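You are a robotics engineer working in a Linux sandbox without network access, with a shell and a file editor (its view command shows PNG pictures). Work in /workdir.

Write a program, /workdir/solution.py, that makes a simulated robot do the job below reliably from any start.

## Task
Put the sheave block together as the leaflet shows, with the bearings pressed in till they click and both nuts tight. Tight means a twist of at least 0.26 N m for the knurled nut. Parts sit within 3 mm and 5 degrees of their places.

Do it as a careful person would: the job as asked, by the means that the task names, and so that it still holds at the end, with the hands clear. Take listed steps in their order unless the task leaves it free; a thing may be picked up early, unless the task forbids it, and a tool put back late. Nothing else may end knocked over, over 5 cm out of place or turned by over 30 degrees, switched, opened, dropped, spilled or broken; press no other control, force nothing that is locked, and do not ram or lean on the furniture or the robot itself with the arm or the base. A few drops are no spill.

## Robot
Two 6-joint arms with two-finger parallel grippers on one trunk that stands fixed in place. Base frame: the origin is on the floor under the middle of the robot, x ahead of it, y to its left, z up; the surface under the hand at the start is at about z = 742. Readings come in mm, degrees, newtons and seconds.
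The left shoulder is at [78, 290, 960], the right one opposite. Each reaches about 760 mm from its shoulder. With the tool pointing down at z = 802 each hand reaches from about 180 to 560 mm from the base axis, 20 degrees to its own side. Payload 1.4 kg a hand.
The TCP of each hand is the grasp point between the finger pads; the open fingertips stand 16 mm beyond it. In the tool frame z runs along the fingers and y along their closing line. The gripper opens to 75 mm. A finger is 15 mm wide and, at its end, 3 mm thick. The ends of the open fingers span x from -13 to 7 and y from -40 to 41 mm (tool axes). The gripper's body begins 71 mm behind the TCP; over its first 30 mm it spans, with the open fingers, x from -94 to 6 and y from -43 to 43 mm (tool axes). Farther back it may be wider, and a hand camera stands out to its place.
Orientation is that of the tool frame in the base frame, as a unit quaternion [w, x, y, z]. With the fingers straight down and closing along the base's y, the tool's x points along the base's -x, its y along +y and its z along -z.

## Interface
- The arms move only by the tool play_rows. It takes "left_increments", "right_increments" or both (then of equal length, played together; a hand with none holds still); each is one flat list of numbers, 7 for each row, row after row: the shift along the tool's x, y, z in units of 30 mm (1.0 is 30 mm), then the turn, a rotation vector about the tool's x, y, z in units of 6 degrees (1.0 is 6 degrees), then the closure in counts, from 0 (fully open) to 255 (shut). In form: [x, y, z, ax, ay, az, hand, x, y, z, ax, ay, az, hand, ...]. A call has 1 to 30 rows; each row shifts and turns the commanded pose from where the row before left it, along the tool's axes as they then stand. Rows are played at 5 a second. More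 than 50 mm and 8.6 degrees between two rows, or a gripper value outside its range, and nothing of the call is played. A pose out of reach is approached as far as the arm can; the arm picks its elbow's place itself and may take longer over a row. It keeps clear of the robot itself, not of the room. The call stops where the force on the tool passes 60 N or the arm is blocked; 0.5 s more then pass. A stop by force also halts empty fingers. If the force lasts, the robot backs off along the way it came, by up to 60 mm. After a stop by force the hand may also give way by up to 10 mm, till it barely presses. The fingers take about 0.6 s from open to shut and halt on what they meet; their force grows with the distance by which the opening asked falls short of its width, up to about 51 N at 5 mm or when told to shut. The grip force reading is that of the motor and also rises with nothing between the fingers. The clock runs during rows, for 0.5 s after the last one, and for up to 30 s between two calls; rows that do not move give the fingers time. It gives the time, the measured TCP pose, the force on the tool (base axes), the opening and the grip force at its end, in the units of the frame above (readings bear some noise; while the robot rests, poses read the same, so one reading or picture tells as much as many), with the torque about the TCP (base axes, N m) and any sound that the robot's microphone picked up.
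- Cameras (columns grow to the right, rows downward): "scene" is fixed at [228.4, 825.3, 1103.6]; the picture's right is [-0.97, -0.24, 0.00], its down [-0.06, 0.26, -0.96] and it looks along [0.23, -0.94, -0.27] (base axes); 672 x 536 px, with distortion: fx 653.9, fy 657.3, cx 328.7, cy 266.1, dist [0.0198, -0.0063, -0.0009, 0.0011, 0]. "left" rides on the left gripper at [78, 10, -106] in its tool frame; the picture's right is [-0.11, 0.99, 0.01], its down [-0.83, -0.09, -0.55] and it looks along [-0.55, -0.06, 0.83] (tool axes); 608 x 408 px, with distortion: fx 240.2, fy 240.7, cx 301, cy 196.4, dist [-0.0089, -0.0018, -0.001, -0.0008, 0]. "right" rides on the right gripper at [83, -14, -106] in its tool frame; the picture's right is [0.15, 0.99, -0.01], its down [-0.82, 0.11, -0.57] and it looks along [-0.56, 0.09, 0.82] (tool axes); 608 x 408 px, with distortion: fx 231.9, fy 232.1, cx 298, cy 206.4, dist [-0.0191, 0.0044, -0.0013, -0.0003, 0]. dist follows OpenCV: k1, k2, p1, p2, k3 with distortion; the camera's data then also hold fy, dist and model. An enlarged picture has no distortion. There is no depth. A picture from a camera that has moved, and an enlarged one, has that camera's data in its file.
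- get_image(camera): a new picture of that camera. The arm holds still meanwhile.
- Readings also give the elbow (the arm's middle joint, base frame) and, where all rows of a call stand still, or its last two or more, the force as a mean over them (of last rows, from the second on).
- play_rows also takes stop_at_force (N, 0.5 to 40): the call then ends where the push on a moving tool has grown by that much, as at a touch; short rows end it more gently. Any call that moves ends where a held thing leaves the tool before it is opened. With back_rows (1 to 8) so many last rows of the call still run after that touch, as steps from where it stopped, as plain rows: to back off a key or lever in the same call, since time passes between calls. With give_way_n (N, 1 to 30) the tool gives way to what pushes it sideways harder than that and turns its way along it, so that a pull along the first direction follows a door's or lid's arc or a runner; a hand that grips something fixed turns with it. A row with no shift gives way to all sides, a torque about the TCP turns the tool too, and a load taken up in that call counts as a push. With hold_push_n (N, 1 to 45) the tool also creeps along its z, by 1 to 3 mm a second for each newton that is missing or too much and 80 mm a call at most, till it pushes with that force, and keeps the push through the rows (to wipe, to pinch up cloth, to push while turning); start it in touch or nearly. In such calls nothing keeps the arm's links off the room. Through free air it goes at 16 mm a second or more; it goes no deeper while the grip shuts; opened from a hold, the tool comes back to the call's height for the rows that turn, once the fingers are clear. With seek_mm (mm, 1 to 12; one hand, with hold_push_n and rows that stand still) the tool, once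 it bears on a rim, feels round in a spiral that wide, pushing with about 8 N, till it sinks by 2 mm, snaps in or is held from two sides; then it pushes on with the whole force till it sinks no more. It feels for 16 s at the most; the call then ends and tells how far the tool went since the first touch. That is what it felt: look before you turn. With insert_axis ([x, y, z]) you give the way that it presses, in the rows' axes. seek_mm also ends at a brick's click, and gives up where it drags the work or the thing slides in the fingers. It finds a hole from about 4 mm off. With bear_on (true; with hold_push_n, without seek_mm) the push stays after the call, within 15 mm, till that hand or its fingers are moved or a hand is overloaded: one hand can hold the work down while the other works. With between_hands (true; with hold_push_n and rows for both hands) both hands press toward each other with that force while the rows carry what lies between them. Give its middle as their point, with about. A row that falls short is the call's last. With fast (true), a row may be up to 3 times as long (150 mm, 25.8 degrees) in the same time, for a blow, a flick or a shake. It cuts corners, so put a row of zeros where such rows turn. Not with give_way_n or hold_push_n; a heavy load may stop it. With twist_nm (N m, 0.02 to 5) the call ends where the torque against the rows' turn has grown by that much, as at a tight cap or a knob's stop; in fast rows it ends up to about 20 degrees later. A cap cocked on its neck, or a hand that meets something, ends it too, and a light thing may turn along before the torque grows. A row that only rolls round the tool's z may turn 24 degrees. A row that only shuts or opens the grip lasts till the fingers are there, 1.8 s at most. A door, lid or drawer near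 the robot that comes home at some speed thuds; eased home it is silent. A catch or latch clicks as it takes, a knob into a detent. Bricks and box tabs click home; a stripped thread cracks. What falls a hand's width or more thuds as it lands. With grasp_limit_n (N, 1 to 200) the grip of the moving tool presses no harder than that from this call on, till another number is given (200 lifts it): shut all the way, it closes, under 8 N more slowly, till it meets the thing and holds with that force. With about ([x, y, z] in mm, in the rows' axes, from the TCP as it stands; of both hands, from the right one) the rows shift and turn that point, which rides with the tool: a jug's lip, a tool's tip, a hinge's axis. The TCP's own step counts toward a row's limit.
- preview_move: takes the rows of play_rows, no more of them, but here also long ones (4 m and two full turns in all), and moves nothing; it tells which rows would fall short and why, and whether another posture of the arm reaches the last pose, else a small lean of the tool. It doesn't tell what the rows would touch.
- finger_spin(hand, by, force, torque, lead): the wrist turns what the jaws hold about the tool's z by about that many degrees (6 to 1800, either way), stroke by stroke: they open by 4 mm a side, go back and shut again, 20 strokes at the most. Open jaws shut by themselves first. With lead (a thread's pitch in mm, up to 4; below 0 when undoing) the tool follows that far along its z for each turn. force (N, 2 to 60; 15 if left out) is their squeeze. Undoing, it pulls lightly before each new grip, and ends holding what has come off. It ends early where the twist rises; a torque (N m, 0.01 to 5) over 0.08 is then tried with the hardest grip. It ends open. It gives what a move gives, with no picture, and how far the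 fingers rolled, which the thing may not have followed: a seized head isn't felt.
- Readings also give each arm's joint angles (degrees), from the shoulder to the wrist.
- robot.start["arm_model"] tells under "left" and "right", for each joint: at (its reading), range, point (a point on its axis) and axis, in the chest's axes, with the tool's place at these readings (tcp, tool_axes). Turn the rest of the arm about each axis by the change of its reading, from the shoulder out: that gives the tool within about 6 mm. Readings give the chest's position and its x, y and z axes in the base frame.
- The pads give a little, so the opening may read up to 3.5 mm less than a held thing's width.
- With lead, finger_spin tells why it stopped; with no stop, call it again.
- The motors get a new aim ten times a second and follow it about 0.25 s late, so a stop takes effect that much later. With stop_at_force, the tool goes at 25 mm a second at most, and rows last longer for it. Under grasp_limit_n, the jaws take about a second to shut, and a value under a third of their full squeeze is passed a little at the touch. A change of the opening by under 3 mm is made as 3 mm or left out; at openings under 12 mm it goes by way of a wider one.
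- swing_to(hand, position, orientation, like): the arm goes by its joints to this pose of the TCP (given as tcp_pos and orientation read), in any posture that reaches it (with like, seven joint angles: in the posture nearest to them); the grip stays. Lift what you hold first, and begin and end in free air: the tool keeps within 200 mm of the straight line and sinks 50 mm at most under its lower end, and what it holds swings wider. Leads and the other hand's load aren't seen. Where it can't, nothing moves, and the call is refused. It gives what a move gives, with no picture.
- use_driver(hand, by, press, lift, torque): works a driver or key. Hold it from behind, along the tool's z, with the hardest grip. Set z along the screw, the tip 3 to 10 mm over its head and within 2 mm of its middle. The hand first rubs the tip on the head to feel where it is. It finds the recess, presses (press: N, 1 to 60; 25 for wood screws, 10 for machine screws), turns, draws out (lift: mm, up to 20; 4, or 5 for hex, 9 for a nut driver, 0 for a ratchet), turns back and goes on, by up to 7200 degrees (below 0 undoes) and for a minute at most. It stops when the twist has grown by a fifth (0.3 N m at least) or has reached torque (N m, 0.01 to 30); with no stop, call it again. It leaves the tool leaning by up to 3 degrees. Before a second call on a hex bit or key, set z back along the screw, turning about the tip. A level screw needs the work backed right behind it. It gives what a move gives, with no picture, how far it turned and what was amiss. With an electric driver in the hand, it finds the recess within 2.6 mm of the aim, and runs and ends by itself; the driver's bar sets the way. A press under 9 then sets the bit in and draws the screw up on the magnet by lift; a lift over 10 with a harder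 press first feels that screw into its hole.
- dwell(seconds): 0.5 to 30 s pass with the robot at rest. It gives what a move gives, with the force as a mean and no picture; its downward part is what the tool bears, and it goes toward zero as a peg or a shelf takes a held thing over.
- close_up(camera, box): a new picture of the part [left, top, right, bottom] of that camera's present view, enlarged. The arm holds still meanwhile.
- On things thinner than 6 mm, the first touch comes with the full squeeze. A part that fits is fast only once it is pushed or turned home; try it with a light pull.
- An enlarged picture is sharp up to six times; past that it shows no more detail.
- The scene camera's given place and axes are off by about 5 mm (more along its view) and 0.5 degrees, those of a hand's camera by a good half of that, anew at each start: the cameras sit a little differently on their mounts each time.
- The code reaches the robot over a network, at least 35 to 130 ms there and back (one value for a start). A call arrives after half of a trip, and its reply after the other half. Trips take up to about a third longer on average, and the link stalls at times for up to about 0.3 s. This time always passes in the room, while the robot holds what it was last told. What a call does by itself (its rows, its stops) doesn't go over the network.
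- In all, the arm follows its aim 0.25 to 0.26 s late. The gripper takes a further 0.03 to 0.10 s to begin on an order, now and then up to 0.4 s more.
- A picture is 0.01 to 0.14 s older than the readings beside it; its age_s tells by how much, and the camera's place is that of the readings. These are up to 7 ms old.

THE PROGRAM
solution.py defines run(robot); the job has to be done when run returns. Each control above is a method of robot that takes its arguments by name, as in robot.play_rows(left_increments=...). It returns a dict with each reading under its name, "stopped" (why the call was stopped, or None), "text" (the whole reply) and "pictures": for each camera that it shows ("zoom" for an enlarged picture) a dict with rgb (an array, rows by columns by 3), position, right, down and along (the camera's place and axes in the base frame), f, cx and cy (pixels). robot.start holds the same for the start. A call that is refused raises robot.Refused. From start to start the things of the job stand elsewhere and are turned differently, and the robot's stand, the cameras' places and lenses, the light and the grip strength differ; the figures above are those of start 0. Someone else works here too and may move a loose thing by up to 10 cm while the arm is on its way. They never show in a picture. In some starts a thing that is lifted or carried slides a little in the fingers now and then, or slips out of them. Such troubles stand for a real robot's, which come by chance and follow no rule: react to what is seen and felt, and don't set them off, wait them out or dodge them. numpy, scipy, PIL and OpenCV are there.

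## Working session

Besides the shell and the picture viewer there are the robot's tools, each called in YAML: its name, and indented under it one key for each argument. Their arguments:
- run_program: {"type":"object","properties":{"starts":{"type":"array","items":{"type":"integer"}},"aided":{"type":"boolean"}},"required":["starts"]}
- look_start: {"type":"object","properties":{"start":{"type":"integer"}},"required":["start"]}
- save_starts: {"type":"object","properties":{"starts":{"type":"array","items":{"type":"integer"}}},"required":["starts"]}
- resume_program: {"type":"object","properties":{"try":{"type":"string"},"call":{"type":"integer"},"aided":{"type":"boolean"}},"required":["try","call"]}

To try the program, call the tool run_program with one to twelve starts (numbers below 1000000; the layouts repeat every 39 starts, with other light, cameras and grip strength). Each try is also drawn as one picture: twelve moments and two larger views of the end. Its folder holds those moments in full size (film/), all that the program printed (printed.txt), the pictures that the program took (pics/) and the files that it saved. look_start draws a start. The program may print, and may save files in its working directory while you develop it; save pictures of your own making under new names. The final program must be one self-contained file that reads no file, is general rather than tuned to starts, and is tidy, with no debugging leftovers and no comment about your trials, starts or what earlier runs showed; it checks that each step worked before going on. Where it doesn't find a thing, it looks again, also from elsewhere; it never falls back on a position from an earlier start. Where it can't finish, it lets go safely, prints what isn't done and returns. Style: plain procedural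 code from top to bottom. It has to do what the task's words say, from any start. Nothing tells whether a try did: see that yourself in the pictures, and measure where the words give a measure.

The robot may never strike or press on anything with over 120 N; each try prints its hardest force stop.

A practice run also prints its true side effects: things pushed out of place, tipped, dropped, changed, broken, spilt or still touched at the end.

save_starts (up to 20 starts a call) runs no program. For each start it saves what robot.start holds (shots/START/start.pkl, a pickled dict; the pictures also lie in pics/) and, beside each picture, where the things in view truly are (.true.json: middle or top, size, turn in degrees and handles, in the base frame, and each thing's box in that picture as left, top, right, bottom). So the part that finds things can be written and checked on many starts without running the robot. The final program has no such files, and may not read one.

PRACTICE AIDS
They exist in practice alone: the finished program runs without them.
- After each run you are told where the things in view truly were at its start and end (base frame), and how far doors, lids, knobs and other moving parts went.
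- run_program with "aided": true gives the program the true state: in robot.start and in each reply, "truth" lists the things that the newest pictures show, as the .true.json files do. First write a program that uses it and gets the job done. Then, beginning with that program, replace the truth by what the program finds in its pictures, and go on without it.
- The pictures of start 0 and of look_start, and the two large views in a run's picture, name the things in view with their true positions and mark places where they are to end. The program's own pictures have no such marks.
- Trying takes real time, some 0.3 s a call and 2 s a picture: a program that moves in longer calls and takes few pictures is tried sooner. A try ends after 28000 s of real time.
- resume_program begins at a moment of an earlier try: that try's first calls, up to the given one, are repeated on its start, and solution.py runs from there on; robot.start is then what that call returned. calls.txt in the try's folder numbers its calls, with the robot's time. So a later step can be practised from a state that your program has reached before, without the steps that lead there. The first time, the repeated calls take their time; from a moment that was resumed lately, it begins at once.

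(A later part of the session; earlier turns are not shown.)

```bash
cd /workdir && cat src/45_find.py src/50_plan.py src/55_look.py
```

```text
# ---------------------------------------------------------------- finding the parts
def height_of(thing):
    return max(solid[-1] for key in ("drums", "slabs", "rings") for solid in thing["shape"].get(key, []))


def outline_of(thing):
    return apply(thing["pose"], shape_edges(thing["shape"], (0, 999, 0), 4)[:, :3])


def views_of(views, thing):
    """The pictures that show the thing best, one from each station, the nearest first."""
    place, best = thing["pose"][:3, 3], {}

    def off_centre(view):
        return np.linalg.norm(2 * project(view, place) - view["free"].shape[::-1])

    def distance(view):
        return np.linalg.norm(view["camera"][:3, 3] - place)

    for view in sorted(views, key=off_centre):
        if distance(view) < 750 and in_picture(view, project(view, place), 15):
            best.setdefault(view["station"], view)
    return sorted(best.values(), key=distance)


def part_links(job):
    """Links for the calibration, from the tops of round parts whose height over the table is known."""
    links = []
    for thing in job["things"]:
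        rays = []
        for view in views_of(job["views"], thing) if "slabs" not in thing["shape"] else []:
            pose, share, _ = refine_pose([view], thing, job["things"], thing["pose"], [3, 3] + [1e-4] * 4)
            if share > 0.55:
                rays.append((view["station"], unit(apply(invert(view["camera"]) @ pose, height_of(thing) * UP))))
        links += [[i, j, *a, *b, height] for (i, a), (j, b) in combinations(rays, 2)
                  for height in (np.nan, thing["rest"] + height_of(thing))]
    return links


def top_view(views, level, step):
    """The edges in one station's pictures as if they lay at this height, and how well each spot is seen."""
    size = tuple(np.int32(MAP_SIZE / step).tolist())
    field, seen = np.zeros(size[::-1], np.complex64), np.zeros(size[::-1], np.float32)
    rows, columns = np.ogrid[:size[1], :size[0]]
    for view in views:
        lens = np.array([[view["f"], 0, view["centre"][0]], [0, view["f"], view["centre"][1]], [0, 0, 1]])
        plane = np.array([[step, 0, MAP_CORNER[0]], [0, step, MAP_CORNER[1]], [0, 0, level], [0, 0, 1]])
        warp = lens @ invert(view["camera"])[:3] @ plane
        rgb, free = (cv2.warpPerspective(image, warp, size, flags=cv2.INTER_LINEAR | cv2.WARP_INVERSE_MAP)
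                     for image in (view["rgb"], view["free"]))
        ahead = warp[2, 0] * columns + warp[2, 1] * rows + warp[2, 2] > 0
        free = cv2.erode(free, np.ones((7, 7), np.uint8)) * ahead
        x, y, width, height = cv2.boundingRect(free)
        box = np.s_[y:y + height, x:x + width]
        if width:
            field[box] += edge_field(rgb[box], 0.9) * free[box]
            seen[box] += free[box]
    eye = (views[0]["camera"][:3, 3] - (*MAP_CORNER, level)) / step
    weight = (seen > 0) * eye[2] ** 2 / (eye[2] ** 2 + (columns - eye[0]) ** 2 + (rows - eye[1]) ** 2)
    field *= weight / np.maximum(seen, 1)
    return {"image": np.uint8(128.5 + 127 * np.dstack([field.real, field.imag, weight.astype(np.float32)])),
            "eye": eye, "level": level, "step": step}


def top_views(job, views, step):
    return [top_view([view for view in views if view["station"] == station], job["table"] + 12, step)
            for station in {view["station"] for view in views}]


def edges_at(maps, level):
    """The edges on which the stations' top views agree at this height, as two planes."""
    total = np.full(maps[0]["image"].shape, -128 * len(maps), np.int16)
    for top in maps:
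        scale = 1 - (level - top["level"]) / top["step"] / top["eye"][2]
        warp = np.c_[scale * np.eye(2), (1 - scale) * top["eye"][:2]]
        total += cv2.warpAffine(top["image"], warp, top["image"].shape[1::-1], borderValue=(128, 128, 128))
    return [total[..., k] / (total[..., 2] + np.float32(38)) for k in (0, 1)]


def outline_scores(edges, samples, step):
    """How well an outline, given as points with directions, fits the edges at each spot."""
    cells = np.round(samples[:, :2] / step).astype(int)
    half = abs(cells).max(axis=0)
    kernel = np.zeros(2 * half[::-1] + 1, np.complex64)
    np.add.at(kernel, tuple((cells + half).T[::-1]), -(unit(samples[:, 3:5]) @ (1, 1j)) ** 2 / len(samples))
    return sum(cv2.filter2D(plane, -1, part.copy()) for plane, part in zip(edges, (kernel.real, kernel.imag)))


def guess_places(maps, kind, feet, count):
    """The likeliest poses of a thing of this kind that stands at one of these heights."""
    shape, step = SHAPES[kind], maps[0]["step"]
    samples = shape_edges(shape, (0, 999, 0), 0.5)
    level = CLEAREST_LEVEL.get(kind, samples[:, 2].max())
    samples = samples[(abs(samples[:, 2] - level) < 2.1) & (samples[:, 5] == 0)]
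    yaws = np.arange(-40, 41) if "lines" in shape else np.arange(0, 180, 3 if "slabs" in shape else 180)
    options, best, chosen = [], -1.0, 0
    for foot in feet:
        edges = edges_at(maps, foot + np.median(samples[:, 2]))
        for yaw in yaws * DEG:
            scores = outline_scores(edges, samples @ np.kron(np.eye(2), turn("z", -yaw)), step)
            best, chosen = np.maximum(best, scores), np.where(scores > best, np.int16(len(options)), chosen)
            options.append(make_pose(foot * UP, turn("z", yaw)))
    rows, columns = np.nonzero((best == cv2.dilate(best, np.ones((15, 15), np.uint8))) & (best > 0.05))
    places = np.c_[MAP_CORNER + step * np.c_[columns, rows], 0 * rows]
    return [{"kind": kind, "shape": shape, "pose": shifted(options[chosen[rows[k], columns[k]]], places[k])}
            for k in np.argsort(-best[rows, columns])[:count]]


def find_stands(job):
    """The tall cardboard stands, which the hands have to keep clear of."""
    views, stands = job["stations"], []
    maps = top_views(job, views, 4.0)
    for kind, count, enough in (("stand", 12, 0.54), ("leaflet", 24, 0.62)):
        guesses = guess_places(maps, kind, [job["table"]], count)
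        for guess in guesses:
            guess["pose"] = search_pose(views, guess, [], grid((8, 4), (200, 5), 0, 0, 0, (0.02, 0.02)), 5)
            guess["pose"], guess["share"], _ = refine_pose(views, guess, [], guess["pose"], [50, 50, 3, 1e-4, 1e-4, 1])
        for guess in sorted(guesses, key=lambda g: -g["share"]):
            apart = [np.linalg.norm((guess["pose"] - stand["pose"])[:2, 3]) for stand in stands]
            if guess["share"] > enough and min(apart, default=999) > 300:
                stands.append(dict(guess, rest=0))
                trace(kind, guess["pose"][:3, 3], guess["share"])  #D
    return stands


def points_on(stands):
    points = [apply(stand["pose"], shape_edges(stand["shape"], UP, 12)[:, :3] * (1, share, 1))
              for stand in stands for share in np.linspace(0, 1, 15)]
    return np.unique(np.round(np.vstack([np.zeros((0, 3)), *points]) / 6), axis=0) * 6


def refit(job, views, thing):
    """Sets a thing at its height over the table, and finds it again near where it was thought to be."""
    thing["pose"][2, 3] = job["table"] + thing["rest"]
    pose = search_pose(views, thing, job["things"], grid((16, 2), (16, 2), 0, 0, 0, 0), 2)
    thing["pose"] = refine_pose(views, thing, job["things"], pose, [50, 50, 0.1, 1e-4, 1e-4, 0.05])[0]


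def looks_right(views, thing):
    """Whether the thing's top, beside its first hole, is about as bright as that of its kind."""
    x, y, radius, z = thing["shape"].get("rings", [(0, 0, 8, 8)])[0]
    points, values = apply(thing["pose"], ring_samples(x, y, 1.6 * radius, z, 2)[:, :3]), [0]
    for view in views:
        pixels = project(view, points)
        values += list(view["rgb"][tuple(np.int32(pixels[in_picture(view, pixels)] + 0.5).T[::-1])].max(axis=1))
    thing["value"] = np.median(values)  #D
    return np.median(values) < 170 if thing["kind"] in ("plate", "roller", "nut") else np.median(values) > 60


def stands_over(thing, place, margin):
    return hidden_by(thing, [place + 200 * UP], [place - 200 * UP], margin)[0]


def find_kind(job, maps, kind, count, found, doubt):
    """Adds up to `count` things of a kind to those found; the table's height is known within `doubt`."""
    rests = np.array(RESTS.get(kind, (0, BOARD_THICKNESS)))
    feet = job["table"] + np.add.outer(rests, grid((doubt, 2.7 * maps[0]["step"]))).ravel()
    boards, guesses = [thing for thing in found if thing["kind"] == "board"], []
    for guess in guess_places(maps, kind, feet, 8 + 2 * count):
        place, views = guess["pose"][:3, 3], views_of(job["views"], guess)[:5]
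        possible = rests
        if boards and "slabs" not in guess["shape"]:
            possible = rests[(rests > 0) == stands_over(boards[0], place, 0)]
        guess["rest"] = possible[np.argmin(abs(place[2] - job["table"] - possible))]
        if kind == "plate" and "plate" in job:
            flipped = guess["pose"][:3, 0] @ job["plate"]["pose"][:3, 0] < 0
            guess.update(shape=job["plate"]["shape"], pose=guess["pose"] @ make_pose(0, turn("z", np.pi * flipped)))
        level = dict(guess, pose=shifted(guess["pose"], (job["table"] + guess["rest"] - place[2]) * UP))
        guess["pose"] = refine_pose(views, level, found, guess["pose"], [5, 5, doubt / 2, 1e-4, 1e-4, 0.05],
                                    (6, 4, 3, 2, 2))[0]
        guess["share"] = np.mean([refine_pose([view], guess, found, guess["pose"], [1, 1] + [1e-4] * 4, (2, 1.5, 1))[1]
                                  for view in views] or 0)
        off_level = abs(guess["pose"][2, 3] - job["table"] - guess["rest"])
        if len(views) > 1 and guess["share"] > POSSIBLE and off_level < doubt + 2 and looks_right(views, guess):
            guesses.append(guess)
    for guess in sorted(guesses, key=lambda g: -g["share"]):
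        others = [thing for thing in found if thing["kind"] != "board" or kind == "board"]
        if count and not any(stands_over(other, guess["pose"][:3, 3], 3) for other in others):
            found.append(guess)
            count -= 1
        elif not any(stands_over(other, guess["pose"][:3, 3], 3) for other in others):  #D
            job.setdefault("spare", []).append(guess)  #D


def wanted(job):
    """How many loose things there should be of each kind, in the order in which they are told apart."""
    counts = dict.fromkeys(("plate", "board", "cover", "sheave", "pillar", "roller", "nut", "bearing", "washer",
                            "spacer"), 0)
    counts.update(plate=1, board=1)
    for kind, posts, _ in job["todo"]:
        counts[kind] += len(posts)
    if job["placed"]:
        counts[job["placed"]["kind"]] -= 1
    return counts


def find_things(job):
    """All the loose things that the enlarged pictures from the lookouts show, the wall plate first."""
    coarse, fine, found = top_views(job, job["views"], 3.0), top_views(job, job["views"], 1.2), []
    for kind, count in wanted(job).items():
        first = kind == "plate" and "plate" not in job      # it tells the table's height
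        if count:
            find_kind(job, coarse if "slabs" in SHAPES[kind] else fine, kind, count, found, 20 if first else 4)
        if first and found:
            job["table"] = found[0]["pose"][2, 3]
    return found


# ---------------------------------------------------------------- choosing how to hold a part
def obstacles(job, place, but):
    """Points on all that stands near this place, but for one thing."""
    points = np.vstack([job["clutter"]] + [outline_of(thing) for thing in job["things"] if thing is not but])
    return points[np.linalg.norm(points[:, :2] - place[:2], axis=1) < 260]


def clearance(job, arm, tool, gaps, points):
    """The hand's distance from these points, while the opening goes from one gap to the other."""
    x, y, z = apply(invert(tool), points).T
    levels, backs, thicks = np.array(FINGER[::-1]).T
    eye = arm["mount"][:3, 3]
    outside = np.array([
        [np.maximum(0.75 * (np.interp(z, levels, backs) - x), x - FINGER_FRONT),
         np.maximum(gaps[0] / 2 - abs(y), abs(y) - gaps[1] / 2 - np.interp(z, levels, thicks)),
         np.maximum(z - levels[-1], levels[0] - z)],
        [abs(x + 44) - 54, abs(y) - 47, abs(z + 95) - 38],
        [np.hypot(x + 44, y) - 80, -99 + 0 * y, abs(z + 180) - 55],
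        [abs(x - eye[0] / 2) - eye[0] / 2, abs(y - eye[1]) - 12, abs(z - eye[2] + 10) - 15],
        [np.sqrt((x - eye[0] - 6) ** 2 + (y - eye[1]) ** 2 + (z - eye[2] + 10) ** 2) - 25,
         -99 + 0 * y, -99 + 0 * y]])
    distances = np.linalg.norm(np.maximum(outside, 0), axis=1) + np.minimum(outside.max(axis=1), 0)
    return distances.min(initial=apply(tool, eye)[2] - 25 - job["table"])


def opening_for(thing):
    return min(GRIPS[thing["kind"]][0] + 12, FULL_GAP - 2)


def grip_pose(thing, pose, heading, tilt, along=0.0):
    return hand_pose(apply(pose, [along, 0, GRIPS[thing["kind"]][1]]), heading, tilt)


def best_heading(job, arm, thing, pose, tilt, along, points, fine):
    """The cost of the best way to hold the thing at this pose with this tilt, and its heading.

    Fine work needs a well bent elbow, and room to come straight down.
    """
    bearing, best = bearing_from(arm, pose[:3, 3]), (np.inf, 0.0)
    headings = bearing + np.arange(-100, 101, 10) * DEG
    if thing["kind"] == "cover":
        headings = wrap(yaw_of(pose) + np.array([0, np.pi]))
    for heading in headings[np.argsort(abs(headings - bearing))]:
        tool = grip_pose(thing, pose, heading, tilt, along)
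        above = shifted(tool, (job["table"] + CARRY_HEIGHT - pose[2, 3]) * UP)
        bend = elbow_at(arm, above if fine else tool) / DEG - (35 if fine else 20)
        cost = 0.5 * abs(heading - bearing) + 3 * np.exp(-bend / 13)
        cost += sum(3 * np.exp(-abs(heading - failed) / (25 * DEG)) for failed in thing.get("failed", []))
        if bend < 0 or cost > best[0]:
            continue
        above = within_reach(arm, above)
        room = min(joint_room(arm, tool), joint_room(arm, above))
        cost += 3 * np.exp(-room / (5 * DEG))
        if room > 0 and cost < best[0]:
            gaps = max(GRIPS[thing["kind"]][0], 14), opening_for(thing)
            free = min(clearance(job, arm, at, gaps, points) for at in (tool, above))
            if free > 1:
                best = min(best, (cost + 10 * np.exp(-free / 3), heading))
    return best


def plan_carry(job, thing, goal):
    """The cheapest way to take the thing from where it is to the goal with one hand."""
    here, there = (obstacles(job, pose[:3, 3], thing) for pose in (thing["pose"], goal))
    best = {"cost": np.inf}
    for arm, tilt, along in product(job["arms"], TILTS, (0, -15, 15, -27, 27)):
        cost = ((tilt - TILTS[0]) / (16 * DEG)) ** 2 + abs(along) / 15
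        if cost < best["cost"] and (thing["kind"] == "cover" or not along):
            take = best_heading(job, arm, thing, thing["pose"], tilt, along, here, False)
            put = best_heading(job, arm, thing, goal, tilt, along, there, True) if take[0] < 99 else take
            if cost + take[0] + put[0] < best["cost"]:
                best = {"cost": cost + take[0] + put[0], "arm": arm, "tilt": tilt,
                        "along": along, "take": take[1], "put": put[1], "thing": thing}
    return best


def plan_step(job, kind, posts, seat):
    """Which part goes on which post next, so that the other post is left an easy part too."""
    things = [thing for thing in job["things"] if thing["kind"] == kind]
    if not things:
        job["stale"] = True
        raise Trouble(f"no loose {kind} is to be seen")
    plans = [dict(plan_carry(job, thing, job["plate"]["pose"] @ make_pose((post[0], 0, seat))),
                  thing=thing, post=post) for thing in things for post in posts]

    def both(plan):
        rest = [min(other["cost"], 20) for other in plans
                if other["thing"] is not plan["thing"] and other["post"] != plan["post"]]
        return 1.1 * min(plan["cost"], 20) + min(rest, default=0)

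    return min(plans, key=both)


def plan_relay(job, thing, goal):
    """The best way to a free spot from which the thing can be taken on to its goal."""
    best = {"cost": np.inf}
    for spot in job["spots"]:
        pose = make_pose(spot, thing["pose"][:3, :3])
        near = np.linalg.norm((obstacles(job, spot, thing) - spot)[:, :2], axis=1).min(initial=99)
        if near > GRIPS[thing["kind"]][0] / 2 + 8 and np.linalg.norm(spot - thing["pose"][:3, 3]) > 20:
            onward = plan_carry(job, dict(thing, pose=pose), goal)["cost"]
            plan = plan_carry(job, thing, pose) if onward < best["cost"] else best
            if plan["cost"] + onward < best["cost"]:
                best = dict(plan, cost=plan["cost"] + onward, spot=pose)
    return best


def plan_stroke(job, nut):
    """The arm, the tilt and the headings of the longest stroke that turns this nut."""
    points, best = obstacles(job, nut["pose"][:3, 3], nut), {"length": 0}
    for arm in job["arms"]:
        for rank, tilt in enumerate(TILTS):
            stroke = []
            for heading in bearing_from(arm, nut["pose"][:3, 3]) + np.arange(88, -89, -8) * DEG:
                tool = grip_pose(nut, nut["pose"], heading, tilt)
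                free = (min(joint_room(arm, tool), joint_room(arm, shifted(tool, 30 * UP))) > 3 * DEG
                        and clearance(job, arm, tool, (GRIPS["nut"][0], NUT_OPENING), points) > 2)
                stroke = stroke + [heading] if free else []
                if len(stroke) > 3 and len(stroke) - 0.4 * rank > best["length"]:
                    best = {"length": len(stroke) - 0.4 * rank, "arm": arm, "tilt": tilt, "headings": stroke}
    if not best["length"]:
        raise Trouble("no hand can turn the nut")
    return best["arm"], best["tilt"], best["headings"]


# ---------------------------------------------------------------- looking closely
def look_at(job, arm, thing, reach):
    """Finds a thing that stands within `reach` of its place; tells whether it was there."""
    view = zoom_on(job, arm, outline_of(thing), reach + 4)
    turns = (reach / 100, 0.012) if "slabs" in thing["shape"] else 0
    pose = search_pose([view], thing, job["things"], grid((reach, 1), (reach, 1), 0, 0, 0, turns), 1.2)
    lean = (0.4 if turns else 0.1) * DEG
    pose, share, _ = refine_pose([view], thing, job["things"], pose, [20, 20, 0.7, lean, lean, 0.2],
                                 (5, 3, 2, 1.5, 1, 1))
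    trace("look", job, view, thing, pose, share)  #D
    if share > 0.45:
        thing["pose"] = pose
    return share > 0.45


def must_see(job, arm, thing):
    if not (look_at(job, arm, thing, 5) or look_at(job, arm, thing, 12)):
        job["stale"] = True
        raise Trouble(f"the {thing['kind']} is not where it was")


def look_at_held(job, arm):
    """Finds how the held part sits between the fingers."""
    thing = arm["held"]
    if not holds(arm):
        raise Trouble(f"the {thing['kind']} has left the fingers")
    view = zoom_on(job, arm, outline_of(thing), 8)
    pose = search_pose([view], thing, job["things"], grid((4, 0.5), (1, 0.5), 0, 0, 0, 0), 0.8)
    pose, share, _ = refine_pose([view], thing, job["things"], pose, [3, 1, 0.7, 0.3 * DEG, 2 * DEG, 0.01],
                                 (3, 2, 1.5, 1, 1))
    trace("held", job, view, thing, pose, share)  #D
    if share < 0.4:
        raise Trouble(f"the {thing['kind']} does not sit in the fingers as it was taken")
    thing["pose"], arm["hold"] = pose, invert(tool_pose(arm)) @ pose


def height_on_post(job, arm, thing, x, heights):
    """The height of a part's foot on its post, which is near one of these heights."""
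    must_see(job, arm, job["plate"])
    guesses = [dict(thing, pose=job["plate"]["pose"] @ make_pose((x, 0, height))) for height in heights]
    view = zoom_on(job, arm, np.vstack([outline_of(guess) for guess in guesses]), 8)
    others, fits = [other for other in job["things"] if other is not thing], []
    for guess in guesses:
        pose = search_pose([view], guess, others, grid((1, 0.5), (1, 0.5), (4, 0.5), 0, 0, 0), 0.8)
        fits.append(refine_pose([view], guess, others, pose, [0.4, 0.4, 5, DEG, DEG, 0.01]))
        trace("seat", job, view, guess, *fits[-1][:2])  #D
    pose, share, _ = max(fits, key=lambda fit: fit[1])
    if share < 0.4:
        job["stale"], job["placed"] = True, None
        raise Trouble(f"the {thing['kind']} is not on its post")
    height = apply(invert(job["plate"]["pose"]), pose[:3, 3])[2]
    thing["pose"] = job["plate"]["pose"] @ make_pose((x, 0, height))
    return height
```

```bash
cd /workdir && cat src/60_hands.py src/65_fasten.py
```

```text
# ---------------------------------------------------------------- handling
def holds(arm):
    return arm["held"] is not None and -4 < arm["gap"] - GRIPS[arm["held"]["kind"]][0] < 2


def raised(job, arm, tool):
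    """The pose at or over this one where the hand and its load pass over all the parts."""
    lowest = (tool @ arm["hold"])[2, 3] if arm["held"] else apply(tool, PINCH)[2] - 8
    return within_reach(arm, shifted(tool, max(job["table"] + CARRY_HEIGHT - lowest, 0) * UP))


def around_shoulder(arm, bearing, reach, height, tilt, roll=0.0):
    spot = arm["base"] * (1, 1, 0) + (reach * np.cos(bearing), reach * np.sin(bearing), height)
    return hand_pose(spot, bearing + roll, tilt)


def way_margin(job, arm, corners):
    """How far the hand stays from the stands on this way; a joint past its end counts as near."""
    poses = [pose for ends in zip(corners, corners[1:]) for pose in line(*ends, 30)]
    return min(min(clearance(job, arm, pose, (0, FULL_GAP), job["clutter"]), 35 + 5 * joint_room(arm, pose) / DEG)
               for pose in poses)


def route(job, arm, start, end):
    """The corners of a way between two raised poses: straight, or else round by the arm's middle reach."""
    enough = min(25, way_margin(job, arm, [start, start]) - 1, way_margin(job, arm, [end, end]) - 1)
    if way_margin(job, arm, [start, end]) > enough:
        return [start, end]
    bearing = np.mean([bearing_from(arm, pose[:3, 3]) for pose in (start, end)])
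    height, tilt = max(start[2, 3], end[2, 3]), max(hand_angles(pose)[1] for pose in (start, end))
    ways = [[start, around_shoulder(arm, bearing, reach, height, tilt), end] for reach in (400, 350, 300, 250)]
    return max([[start, end]] + ways, key=lambda corners: min(way_margin(job, arm, corners), enough))


def lookout_pose(arm, bearing, reach, height, tilt, roll):
    return around_shoulder(arm, arm["side"] * bearing * DEG, reach, height, tilt * DEG, arm["side"] * roll * DEG)


def park(job, arm):
    if not arm["parked"]:
        start = raised(job, arm, tool_pose(arm))
        drawn_in = around_shoulder(arm, bearing_from(arm, start[:3, 3]), 275, 1035, 18 * DEG)
        move(job, arm, *route(job, arm, start, drawn_in), lookout_pose(arm, *PARKED), step=40)
        arm["parked"] = True


def travel(job, arm, goal):
    for other in job["arms"]:
        if other is not arm:
            park(job, other)
    arm["parked"] = False
    move(job, arm, *route(job, arm, raised(job, arm, tool_pose(arm)), raised(job, arm, goal)))
    steady(job, arm)
    if raised(job, arm, goal)[2, 3] > goal[2, 3] + 7:
        move(job, arm, goal, step=10)


def settle_at(job, arm, goal):
    for _ in range(3):
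        move(job, arm, goal, step=8)
        miss = apply(tool_pose(arm), PINCH) - apply(goal, PINCH)
        trace("settle", turn("z", -hand_angles(goal)[0]) @ miss)  #D
        if np.all(abs(miss) < 1.5):
            break


def grasp(job, plan):
    arm, thing = plan["arm"], plan["thing"]
    settle_at(job, arm, grip_pose(thing, thing["pose"], plan["take"], plan["tilt"], plan["along"]))
    set_grip(job, arm, 0, grasp_limit_n=200 if thing["kind"] == "cover" else 25)
    trace("shut", arm["gap"], job["reply"][arm["name"] + "_gripper_force"])  #D
    pose = thing["pose"] if thing["kind"] == "cover" else make_pose(thing["pose"][:3, 3], turn("z", plan["take"]))
    arm["held"], arm["hold"], arm["source"] = thing, invert(tool_pose(arm)) @ pose, pose
    arm["hold"][1, 3] = 0
    if not holds(arm):
        arm["held"], thing["failed"] = None, thing.get("failed", []) + [plan["take"]]
        raise Trouble(f"the fingers closed to {arm['gap']} mm on the {thing['kind']}")


def pick(job, plan):
    arm, thing = plan["arm"], plan["thing"]

    def above():
        grip = grip_pose(thing, thing["pose"], plan["take"], plan["tilt"], plan["along"])
        return within_reach(arm, shifted(grip, (height_of(thing) - GRIPS[thing["kind"]][1] + 14) * UP))

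    arm["grip"] = FULL_GAP
    travel(job, arm, raised(job, arm, above()))
    must_see(job, arm, thing)
    arm["grip"] = opening_for(thing)
    move(job, arm, above(), step=15)
    must_see(job, arm, thing)
    grasp(job, plan)
    if thing["rest"] == 0:
        job["spots"].append(arm["source"][:3, 3])
    move(job, arm, raised(job, arm, tool_pose(arm)), step=15)
    look_at_held(job, arm)


def let_go(job, arm, gap):
    arm["held"] = None
    play(job, arm, [arm["q"]] * 3, [arm["grip"], gap, gap])
    move(job, arm, raised(job, arm, tool_pose(arm)), step=15)


def put_down(job, arm, pose):
    thing = arm["held"]
    travel(job, arm, shifted(pose, 15 * UP) @ invert(arm["hold"]))
    peck(job, arm, pose @ invert(arm["hold"]), 8, 4)
    let_go(job, arm, opening_for(thing))
    thing["pose"], thing["rest"] = pose, thing["rest"] * (pose[2, 3] > job["table"] + 5)


# ---------------------------------------------------------------- putting a part on its post
def tool_over(job, plan, height):
    """The tool's pose with the held part's foot at this height over its post."""
    arm, plate = plan["arm"], job["plate"]["pose"]
    yaw = plan["put"] - yaw_of(plate)
    if arm["held"]["kind"] == "cover":
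        yaw = np.pi * round((yaw + (arm["hold"][1, 1] < 0) * np.pi) / np.pi)
    return plate @ make_pose((plan["post"][0], 0, height), turn("z", yaw)) @ invert(arm["hold"])


def held_offset(job, plan):
    """Where the held part's foot is, from the foot of its post."""
    return plan["thing"]["pose"][:3, 3] - apply(job["plate"]["pose"], (plan["post"][0], 0, 0))


def peck(job, arm, tool, rise, depth):
    """Comes straight down through this pose, with every joint already on its way when it gets there."""
    poses = [shifted(tool, height * UP) for height in np.linspace(rise, -depth, 1 + round((rise + depth) / 2.5))]
    way = np.where(joints_for(arm, poses[-1]) - joints_for(arm, poses[0]) > -0.1 * DEG, 1.0, -1.0)
    aims = [aim_for(arm, pose, way) for pose in poses]
    swing(job, arm, aims[0] - way * (2 * arm["lag"] + 0.5 * DEG))
    play(job, arm, aims[:1] + aims)


def wiggle(job, arm):
    """Stirs a part that has caught on its post, while bearing down a little."""
    tool = tool_pose(arm)
    poses = [shifted(tool, turn("z", 2.6 * k) @ (2.5, 0, -0.7 * k)) @ make_pose(0, turn("z", (-1) ** k * 0.7 * DEG))
             for k in range(10) for _ in range(2)]
    play(job, arm, lead(arm, poses + [shifted(tool, -6 * UP)])[0])


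def miss_on_post(job, plan, top):
    """How far the held part, which rests on a post, is seen to stand off it: a shift and a turn."""
    arm, thing = plan["arm"], plan["thing"]
    look_at(job, arm, job["plate"], 4)
    look_at_held(job, arm)
    miss = held_offset(job, plan) - top * UP
    ray = thing["pose"][:3, 3] - (tool_pose(arm) @ camera_mount(arm))[:3, 3]
    yaw = wrap(yaw_of(thing["pose"]) - yaw_of(job["plate"]["pose"]), np.pi) * (thing["kind"] == "cover")
    return (miss - ray * np.clip(miss[2] + 0.8, -1.5, 1.5) / ray[2]) * (1, 1, 0), yaw


def thread_on(job, plan, floor):
    """Brings the held part over its post, and lowers it to `floor` or till it catches."""
    arm, thing = plan["arm"], plan["thing"]
    top = (AXLES[0] if thing["kind"] == "cover" else plan["post"])[2]
    frame = turn("z", -bearing_from(arm, job["plate"]["pose"][:3, 3]))  #D
    if thing["kind"] == "cover":            # from right over the posts it would hide them
        across = job["plate"]["pose"][:3, 1]
        travel(job, arm, shifted(tool_over(job, plan, top + 16), -35 * across * np.sign(across[0])))
        must_see(job, arm, job["plate"])
        move(job, arm, tool_over(job, plan, top + 12), step=10)
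        look_at(job, arm, job["plate"], 3)
    else:
        travel(job, arm, tool_over(job, plan, top + 12))
        must_see(job, arm, job["plate"])
    look_at_held(job, arm)
    goal = tool_over(job, plan, top) @ arm["hold"]
    for count in range(14):
        if elbow_at(arm, shifted(goal, 8 * UP) @ invert(arm["hold"])) < 30 * DEG:
            raise Trouble(f"the {thing['kind']} sits askew in the fingers")
        peck(job, arm, goal @ invert(arm["hold"]), 8, 10)
        trace("peck", frame @ held_offset(job, plan) - top * UP, frame @ job["reply"][arm["name"] + "_ft_force"])  #D
        if held_offset(job, plan)[2] < top - 5 and np.linalg.norm(held_offset(job, plan)[:2]) < 4.5:
            break
        miss, yaw = miss_on_post(job, plan, top)
        trace("miss", frame @ miss, yaw / DEG, frame @ held_offset(job, plan) - top * UP)  #D
        wish = turn("z", 2.4 * count) @ (0.12 * count, 0, 0)
        goal = make_pose(goal[:3, 3] + 0.8 * (wish - miss), turn("z", -0.8 * yaw) @ goal[:3, :3])
    else:
        raise Trouble(f"the {thing['kind']} does not go onto its post")
    bias = np.clip(held_offset(job, plan), -1.5, 1.5) * (0.6, 0.6, 0)
    for level in [THREAD_END - 10] * (floor < THREAD_END - 10 < top - 20) + [floor]:
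        move(job, arm, shifted(tool_over(job, plan, level), bias), step=6)
        trace("lower", level, frame @ held_offset(job, plan), frame @ job["reply"][arm["name"] + "_ft_force"])  #D
        if held_offset(job, plan)[2] > level + 5:
            break


def build_in(job, thing, x, height):
    """Makes a part that is home a piece of the wall plate's shape."""
    shape = dict(job["plate"]["shape"])
    for key, solids in thing["shape"].items():
        shift = {"slabs": (0, 0, height, height), "rings": (x, 0, 0, height)}.get(key, (x, 0, 0, height, height))
        shape[key] = shape.get(key, []) + [tuple(np.add(solid, shift)) for solid in solids]
    job["plate"]["shape"], job["placed"] = shape, None
    job["things"] = [other for other in job["things"] if other is not thing]


def ease_down(job, plan, seat):
    """Sees that a part has slid down to its seat; while it has not, stirs it and lifts it by turns."""
    arm, thing, x = plan["arm"], plan["thing"], plan["post"][0]
    for count in range(10):
        last = held_offset(job, plan)[2]
        height = height_on_post(job, arm, thing, x, [seat, last] if last > seat + 3 else [seat])
        if height < seat + SLACK.get(thing["kind"], 2.2):
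            return
        settle_at(job, arm, grip_pose(thing, thing["pose"], plan["put"], plan["tilt"], plan["along"]))
        set_grip(job, arm, GRIPS[thing["kind"]][0] - 5, grasp_limit_n=25)
        if count % 2:
            move(job, arm, shifted(tool_pose(arm), turn("z", 1.2 * count) @ (1.5, 0, 7)), step=3)
        else:
            wiggle(job, arm)
        let_go(job, arm, opening_for(thing))
    raise Trouble(f"the {thing['kind']} does not slide down its post")


# ---------------------------------------------------------------- pressing and screwing
def press_once(job, bearing):
    """Presses on a bearing's flange with the fingertips, which hold its hub, till it clicks."""
    plan = plan_carry(job, bearing, bearing["pose"])
    if plan["cost"] == np.inf:
        raise Trouble("no hand can press on the bearing")
    arm, corner, snaps = plan["arm"], np.array([FINGER_FRONT - 1, 0, FINGER[0][0]]), job["snaps"]

    def tips_at(height):
        tool = hand_pose(apply(job["plate"]["pose"] @ seat, height * UP), plan["put"], plan["tilt"])
        return tool @ make_pose(PINCH - corner)

    seat, arm["grip"] = invert(job["plate"]["pose"]) @ bearing["pose"], 20
    travel(job, arm, raised(job, arm, tips_at(0)))
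    must_see(job, arm, job["plate"])
    settle_at(job, arm, tips_at(24))
    peck(job, arm, tips_at(12), 8, 2)
    set_grip(job, arm, 0, grasp_limit_n=25)
    rest, tips = arm["aim"], apply(tool_pose(arm), corner)
    frame = turn("z", -arm["q"][0])  #D
    trace("press", arm["name"], plan["tilt"] / DEG, arm["gap"], frame @ (tips - bearing["pose"][:3, 3]))  #D
    step = pushing(arm, tips, 2.0)
    sink = jacobian(arm, arm["q"], tips)[:3] @ step
    try:
        for counts in np.array_split(np.linspace(1, min(18, LONGEST_LEAD / np.linalg.norm(sink)), 16), 4):
            if job["snaps"] == snaps and 9 < arm["gap"] < 17:
                play(job, arm, [rest + count * step for count in counts])
                trace(" ", frame @ (apply(tool_pose(arm), corner) - tips), frame @ job["reply"][arm["name"] + "_ft_force"])  #D
        if job["snaps"] == snaps and 9 < arm["gap"] < 17:
            axis = unit(sink) @ chain(arm, arm["aim"])[0][:3, :3]
            play(job, arm, [arm["aim"]] * 12, hold_push_n=45, insert_axis=axis.tolist())
            trace(" h", frame @ (apply(tool_pose(arm), corner) - tips), frame @ job["reply"][arm["name"] + "_ft_force"])  #D
    except Trouble as trouble:
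        print(f"While pressing a bearing in, {trouble}.")
    swing(job, arm, rest)
    let_go(job, arm, 32)


def press_home(job, bearing, snaps):
    for _ in range(4):
        if job["snaps"] == snaps:
            press_once(job, bearing)
    if job["snaps"] == snaps:
        raise Trouble("the bearing does not click")


def tighten(job, arm, enough):
    """Twists the nut firmly, while bearing down so that the plate stays; tells whether it is tight."""
    set_grip(job, arm, 0, grasp_limit_n=200)
    tool, twist, angle = tool_pose(arm), 0.0, 0.0
    axle, push = make_pose(apply(tool, PINCH)), pushing(arm, apply(tool, PINCH), 9.0)
    play(job, arm, [arm["q"] + share * push for share in (0.3, 0.7, 1)])
    while twist < enough and angle < 18 * DEG:
        angle += min((enough + 0.06 - twist) * 1000 / JOINT_STIFFNESS[5], 2.2 * DEG)
        pose = axle @ make_pose(0, turn("z", -angle)) @ invert(axle) @ tool
        play(job, arm, [joints_for(arm, pose, arm["play"]) + push])
        twist = job["reply"][arm["name"] + "_moment"][2]
        trace("tight", twist, job["reply"][arm["name"] + "_ft_force"], arm["gap"], hand_angles(tool_pose(arm))[0] / DEG)  #D
    play(job, arm, [arm["q"]] * 3, [0, 0, NUT_OPENING])
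    return twist >= enough


def turn_nut(job, arm, poses, squeeze):
    """One stroke with a light grip; tells whether the fingers slipped, as they do on a seated nut."""
    set_grip(job, arm, 0, grasp_limit_n=squeeze)
    slipped = False
    try:
        play(job, arm, lead(arm, poses)[0])
        trace("turn", job["reply"][arm["name"] + "_moment"][2], job["reply"][arm["name"] + "_ft_force"], arm["gap"])  #D
    except Trouble as trouble:
        slipped = "left the tool" in str(trouble)
        if not slipped:
            raise
    play(job, arm, [arm["q"]] * 2, [0, NUT_OPENING])
    return slipped


def turn_back(job, arm, nut, heading, tilt):
    headings = np.r_[np.arange(hand_angles(tool_pose(arm))[0], heading - 4 * DEG, 18 * DEG),
                     heading - 3 * DEG, heading, heading]
    play(job, arm, lead(arm, [grip_pose(nut, nut["pose"], h, tilt) for h in headings])[0], fast=True)
    steady(job, arm)


def screw_down(job, nut, x, seat):
    """Runs the nut down its axle stroke by stroke, and tightens it once it is seated."""
    height = apply(invert(job["plate"]["pose"]), nut["pose"][:3, 3])[2]
    nut["pose"] = job["plate"]["pose"] @ make_pose((x, 0, seat))
    arm, tilt, headings = plan_stroke(job, nut)
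    trace("stroke", arm["name"], tilt / DEG, len(headings))  #D
    nut["pose"], arm["grip"] = job["plate"]["pose"] @ make_pose((x, 0, height)), NUT_OPENING
    travel(job, arm, grip_pose(nut, nut["pose"], headings[0], tilt))
    heights, squeeze, slipped, enough = [], 7, False, NUT_TWIST
    per_turn = 1 + 45 // len(headings)
    for _ in range(11 * per_turn):
        height = height_on_post(job, arm, nut, x, [height])
        heights.append(height)
        trace("height", height, squeeze)  #D
        stalled = len(heights) > per_turn and heights[-1 - per_turn] - height < 0.4
        if (slipped or stalled) and height < seat + 2.5:
            if tighten(job, arm, enough):
                return let_go(job, arm, NUT_OPENING)
            enough = max(enough - 0.02, NUT_TWIST - 0.08)
            turn_back(job, arm, nut, headings[0], tilt)
        if slipped or stalled:
            squeeze = min(squeeze + 3, 22)
        low = shifted(nut["pose"], (-4 if height > seat + 6 else -1) * UP)
        slipped = turn_nut(job, arm, [grip_pose(nut, low, heading, tilt) for heading in headings], squeeze)
        turn_back(job, arm, nut, headings[0], tilt)
    raise Trouble("the nut does not get tight")
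```

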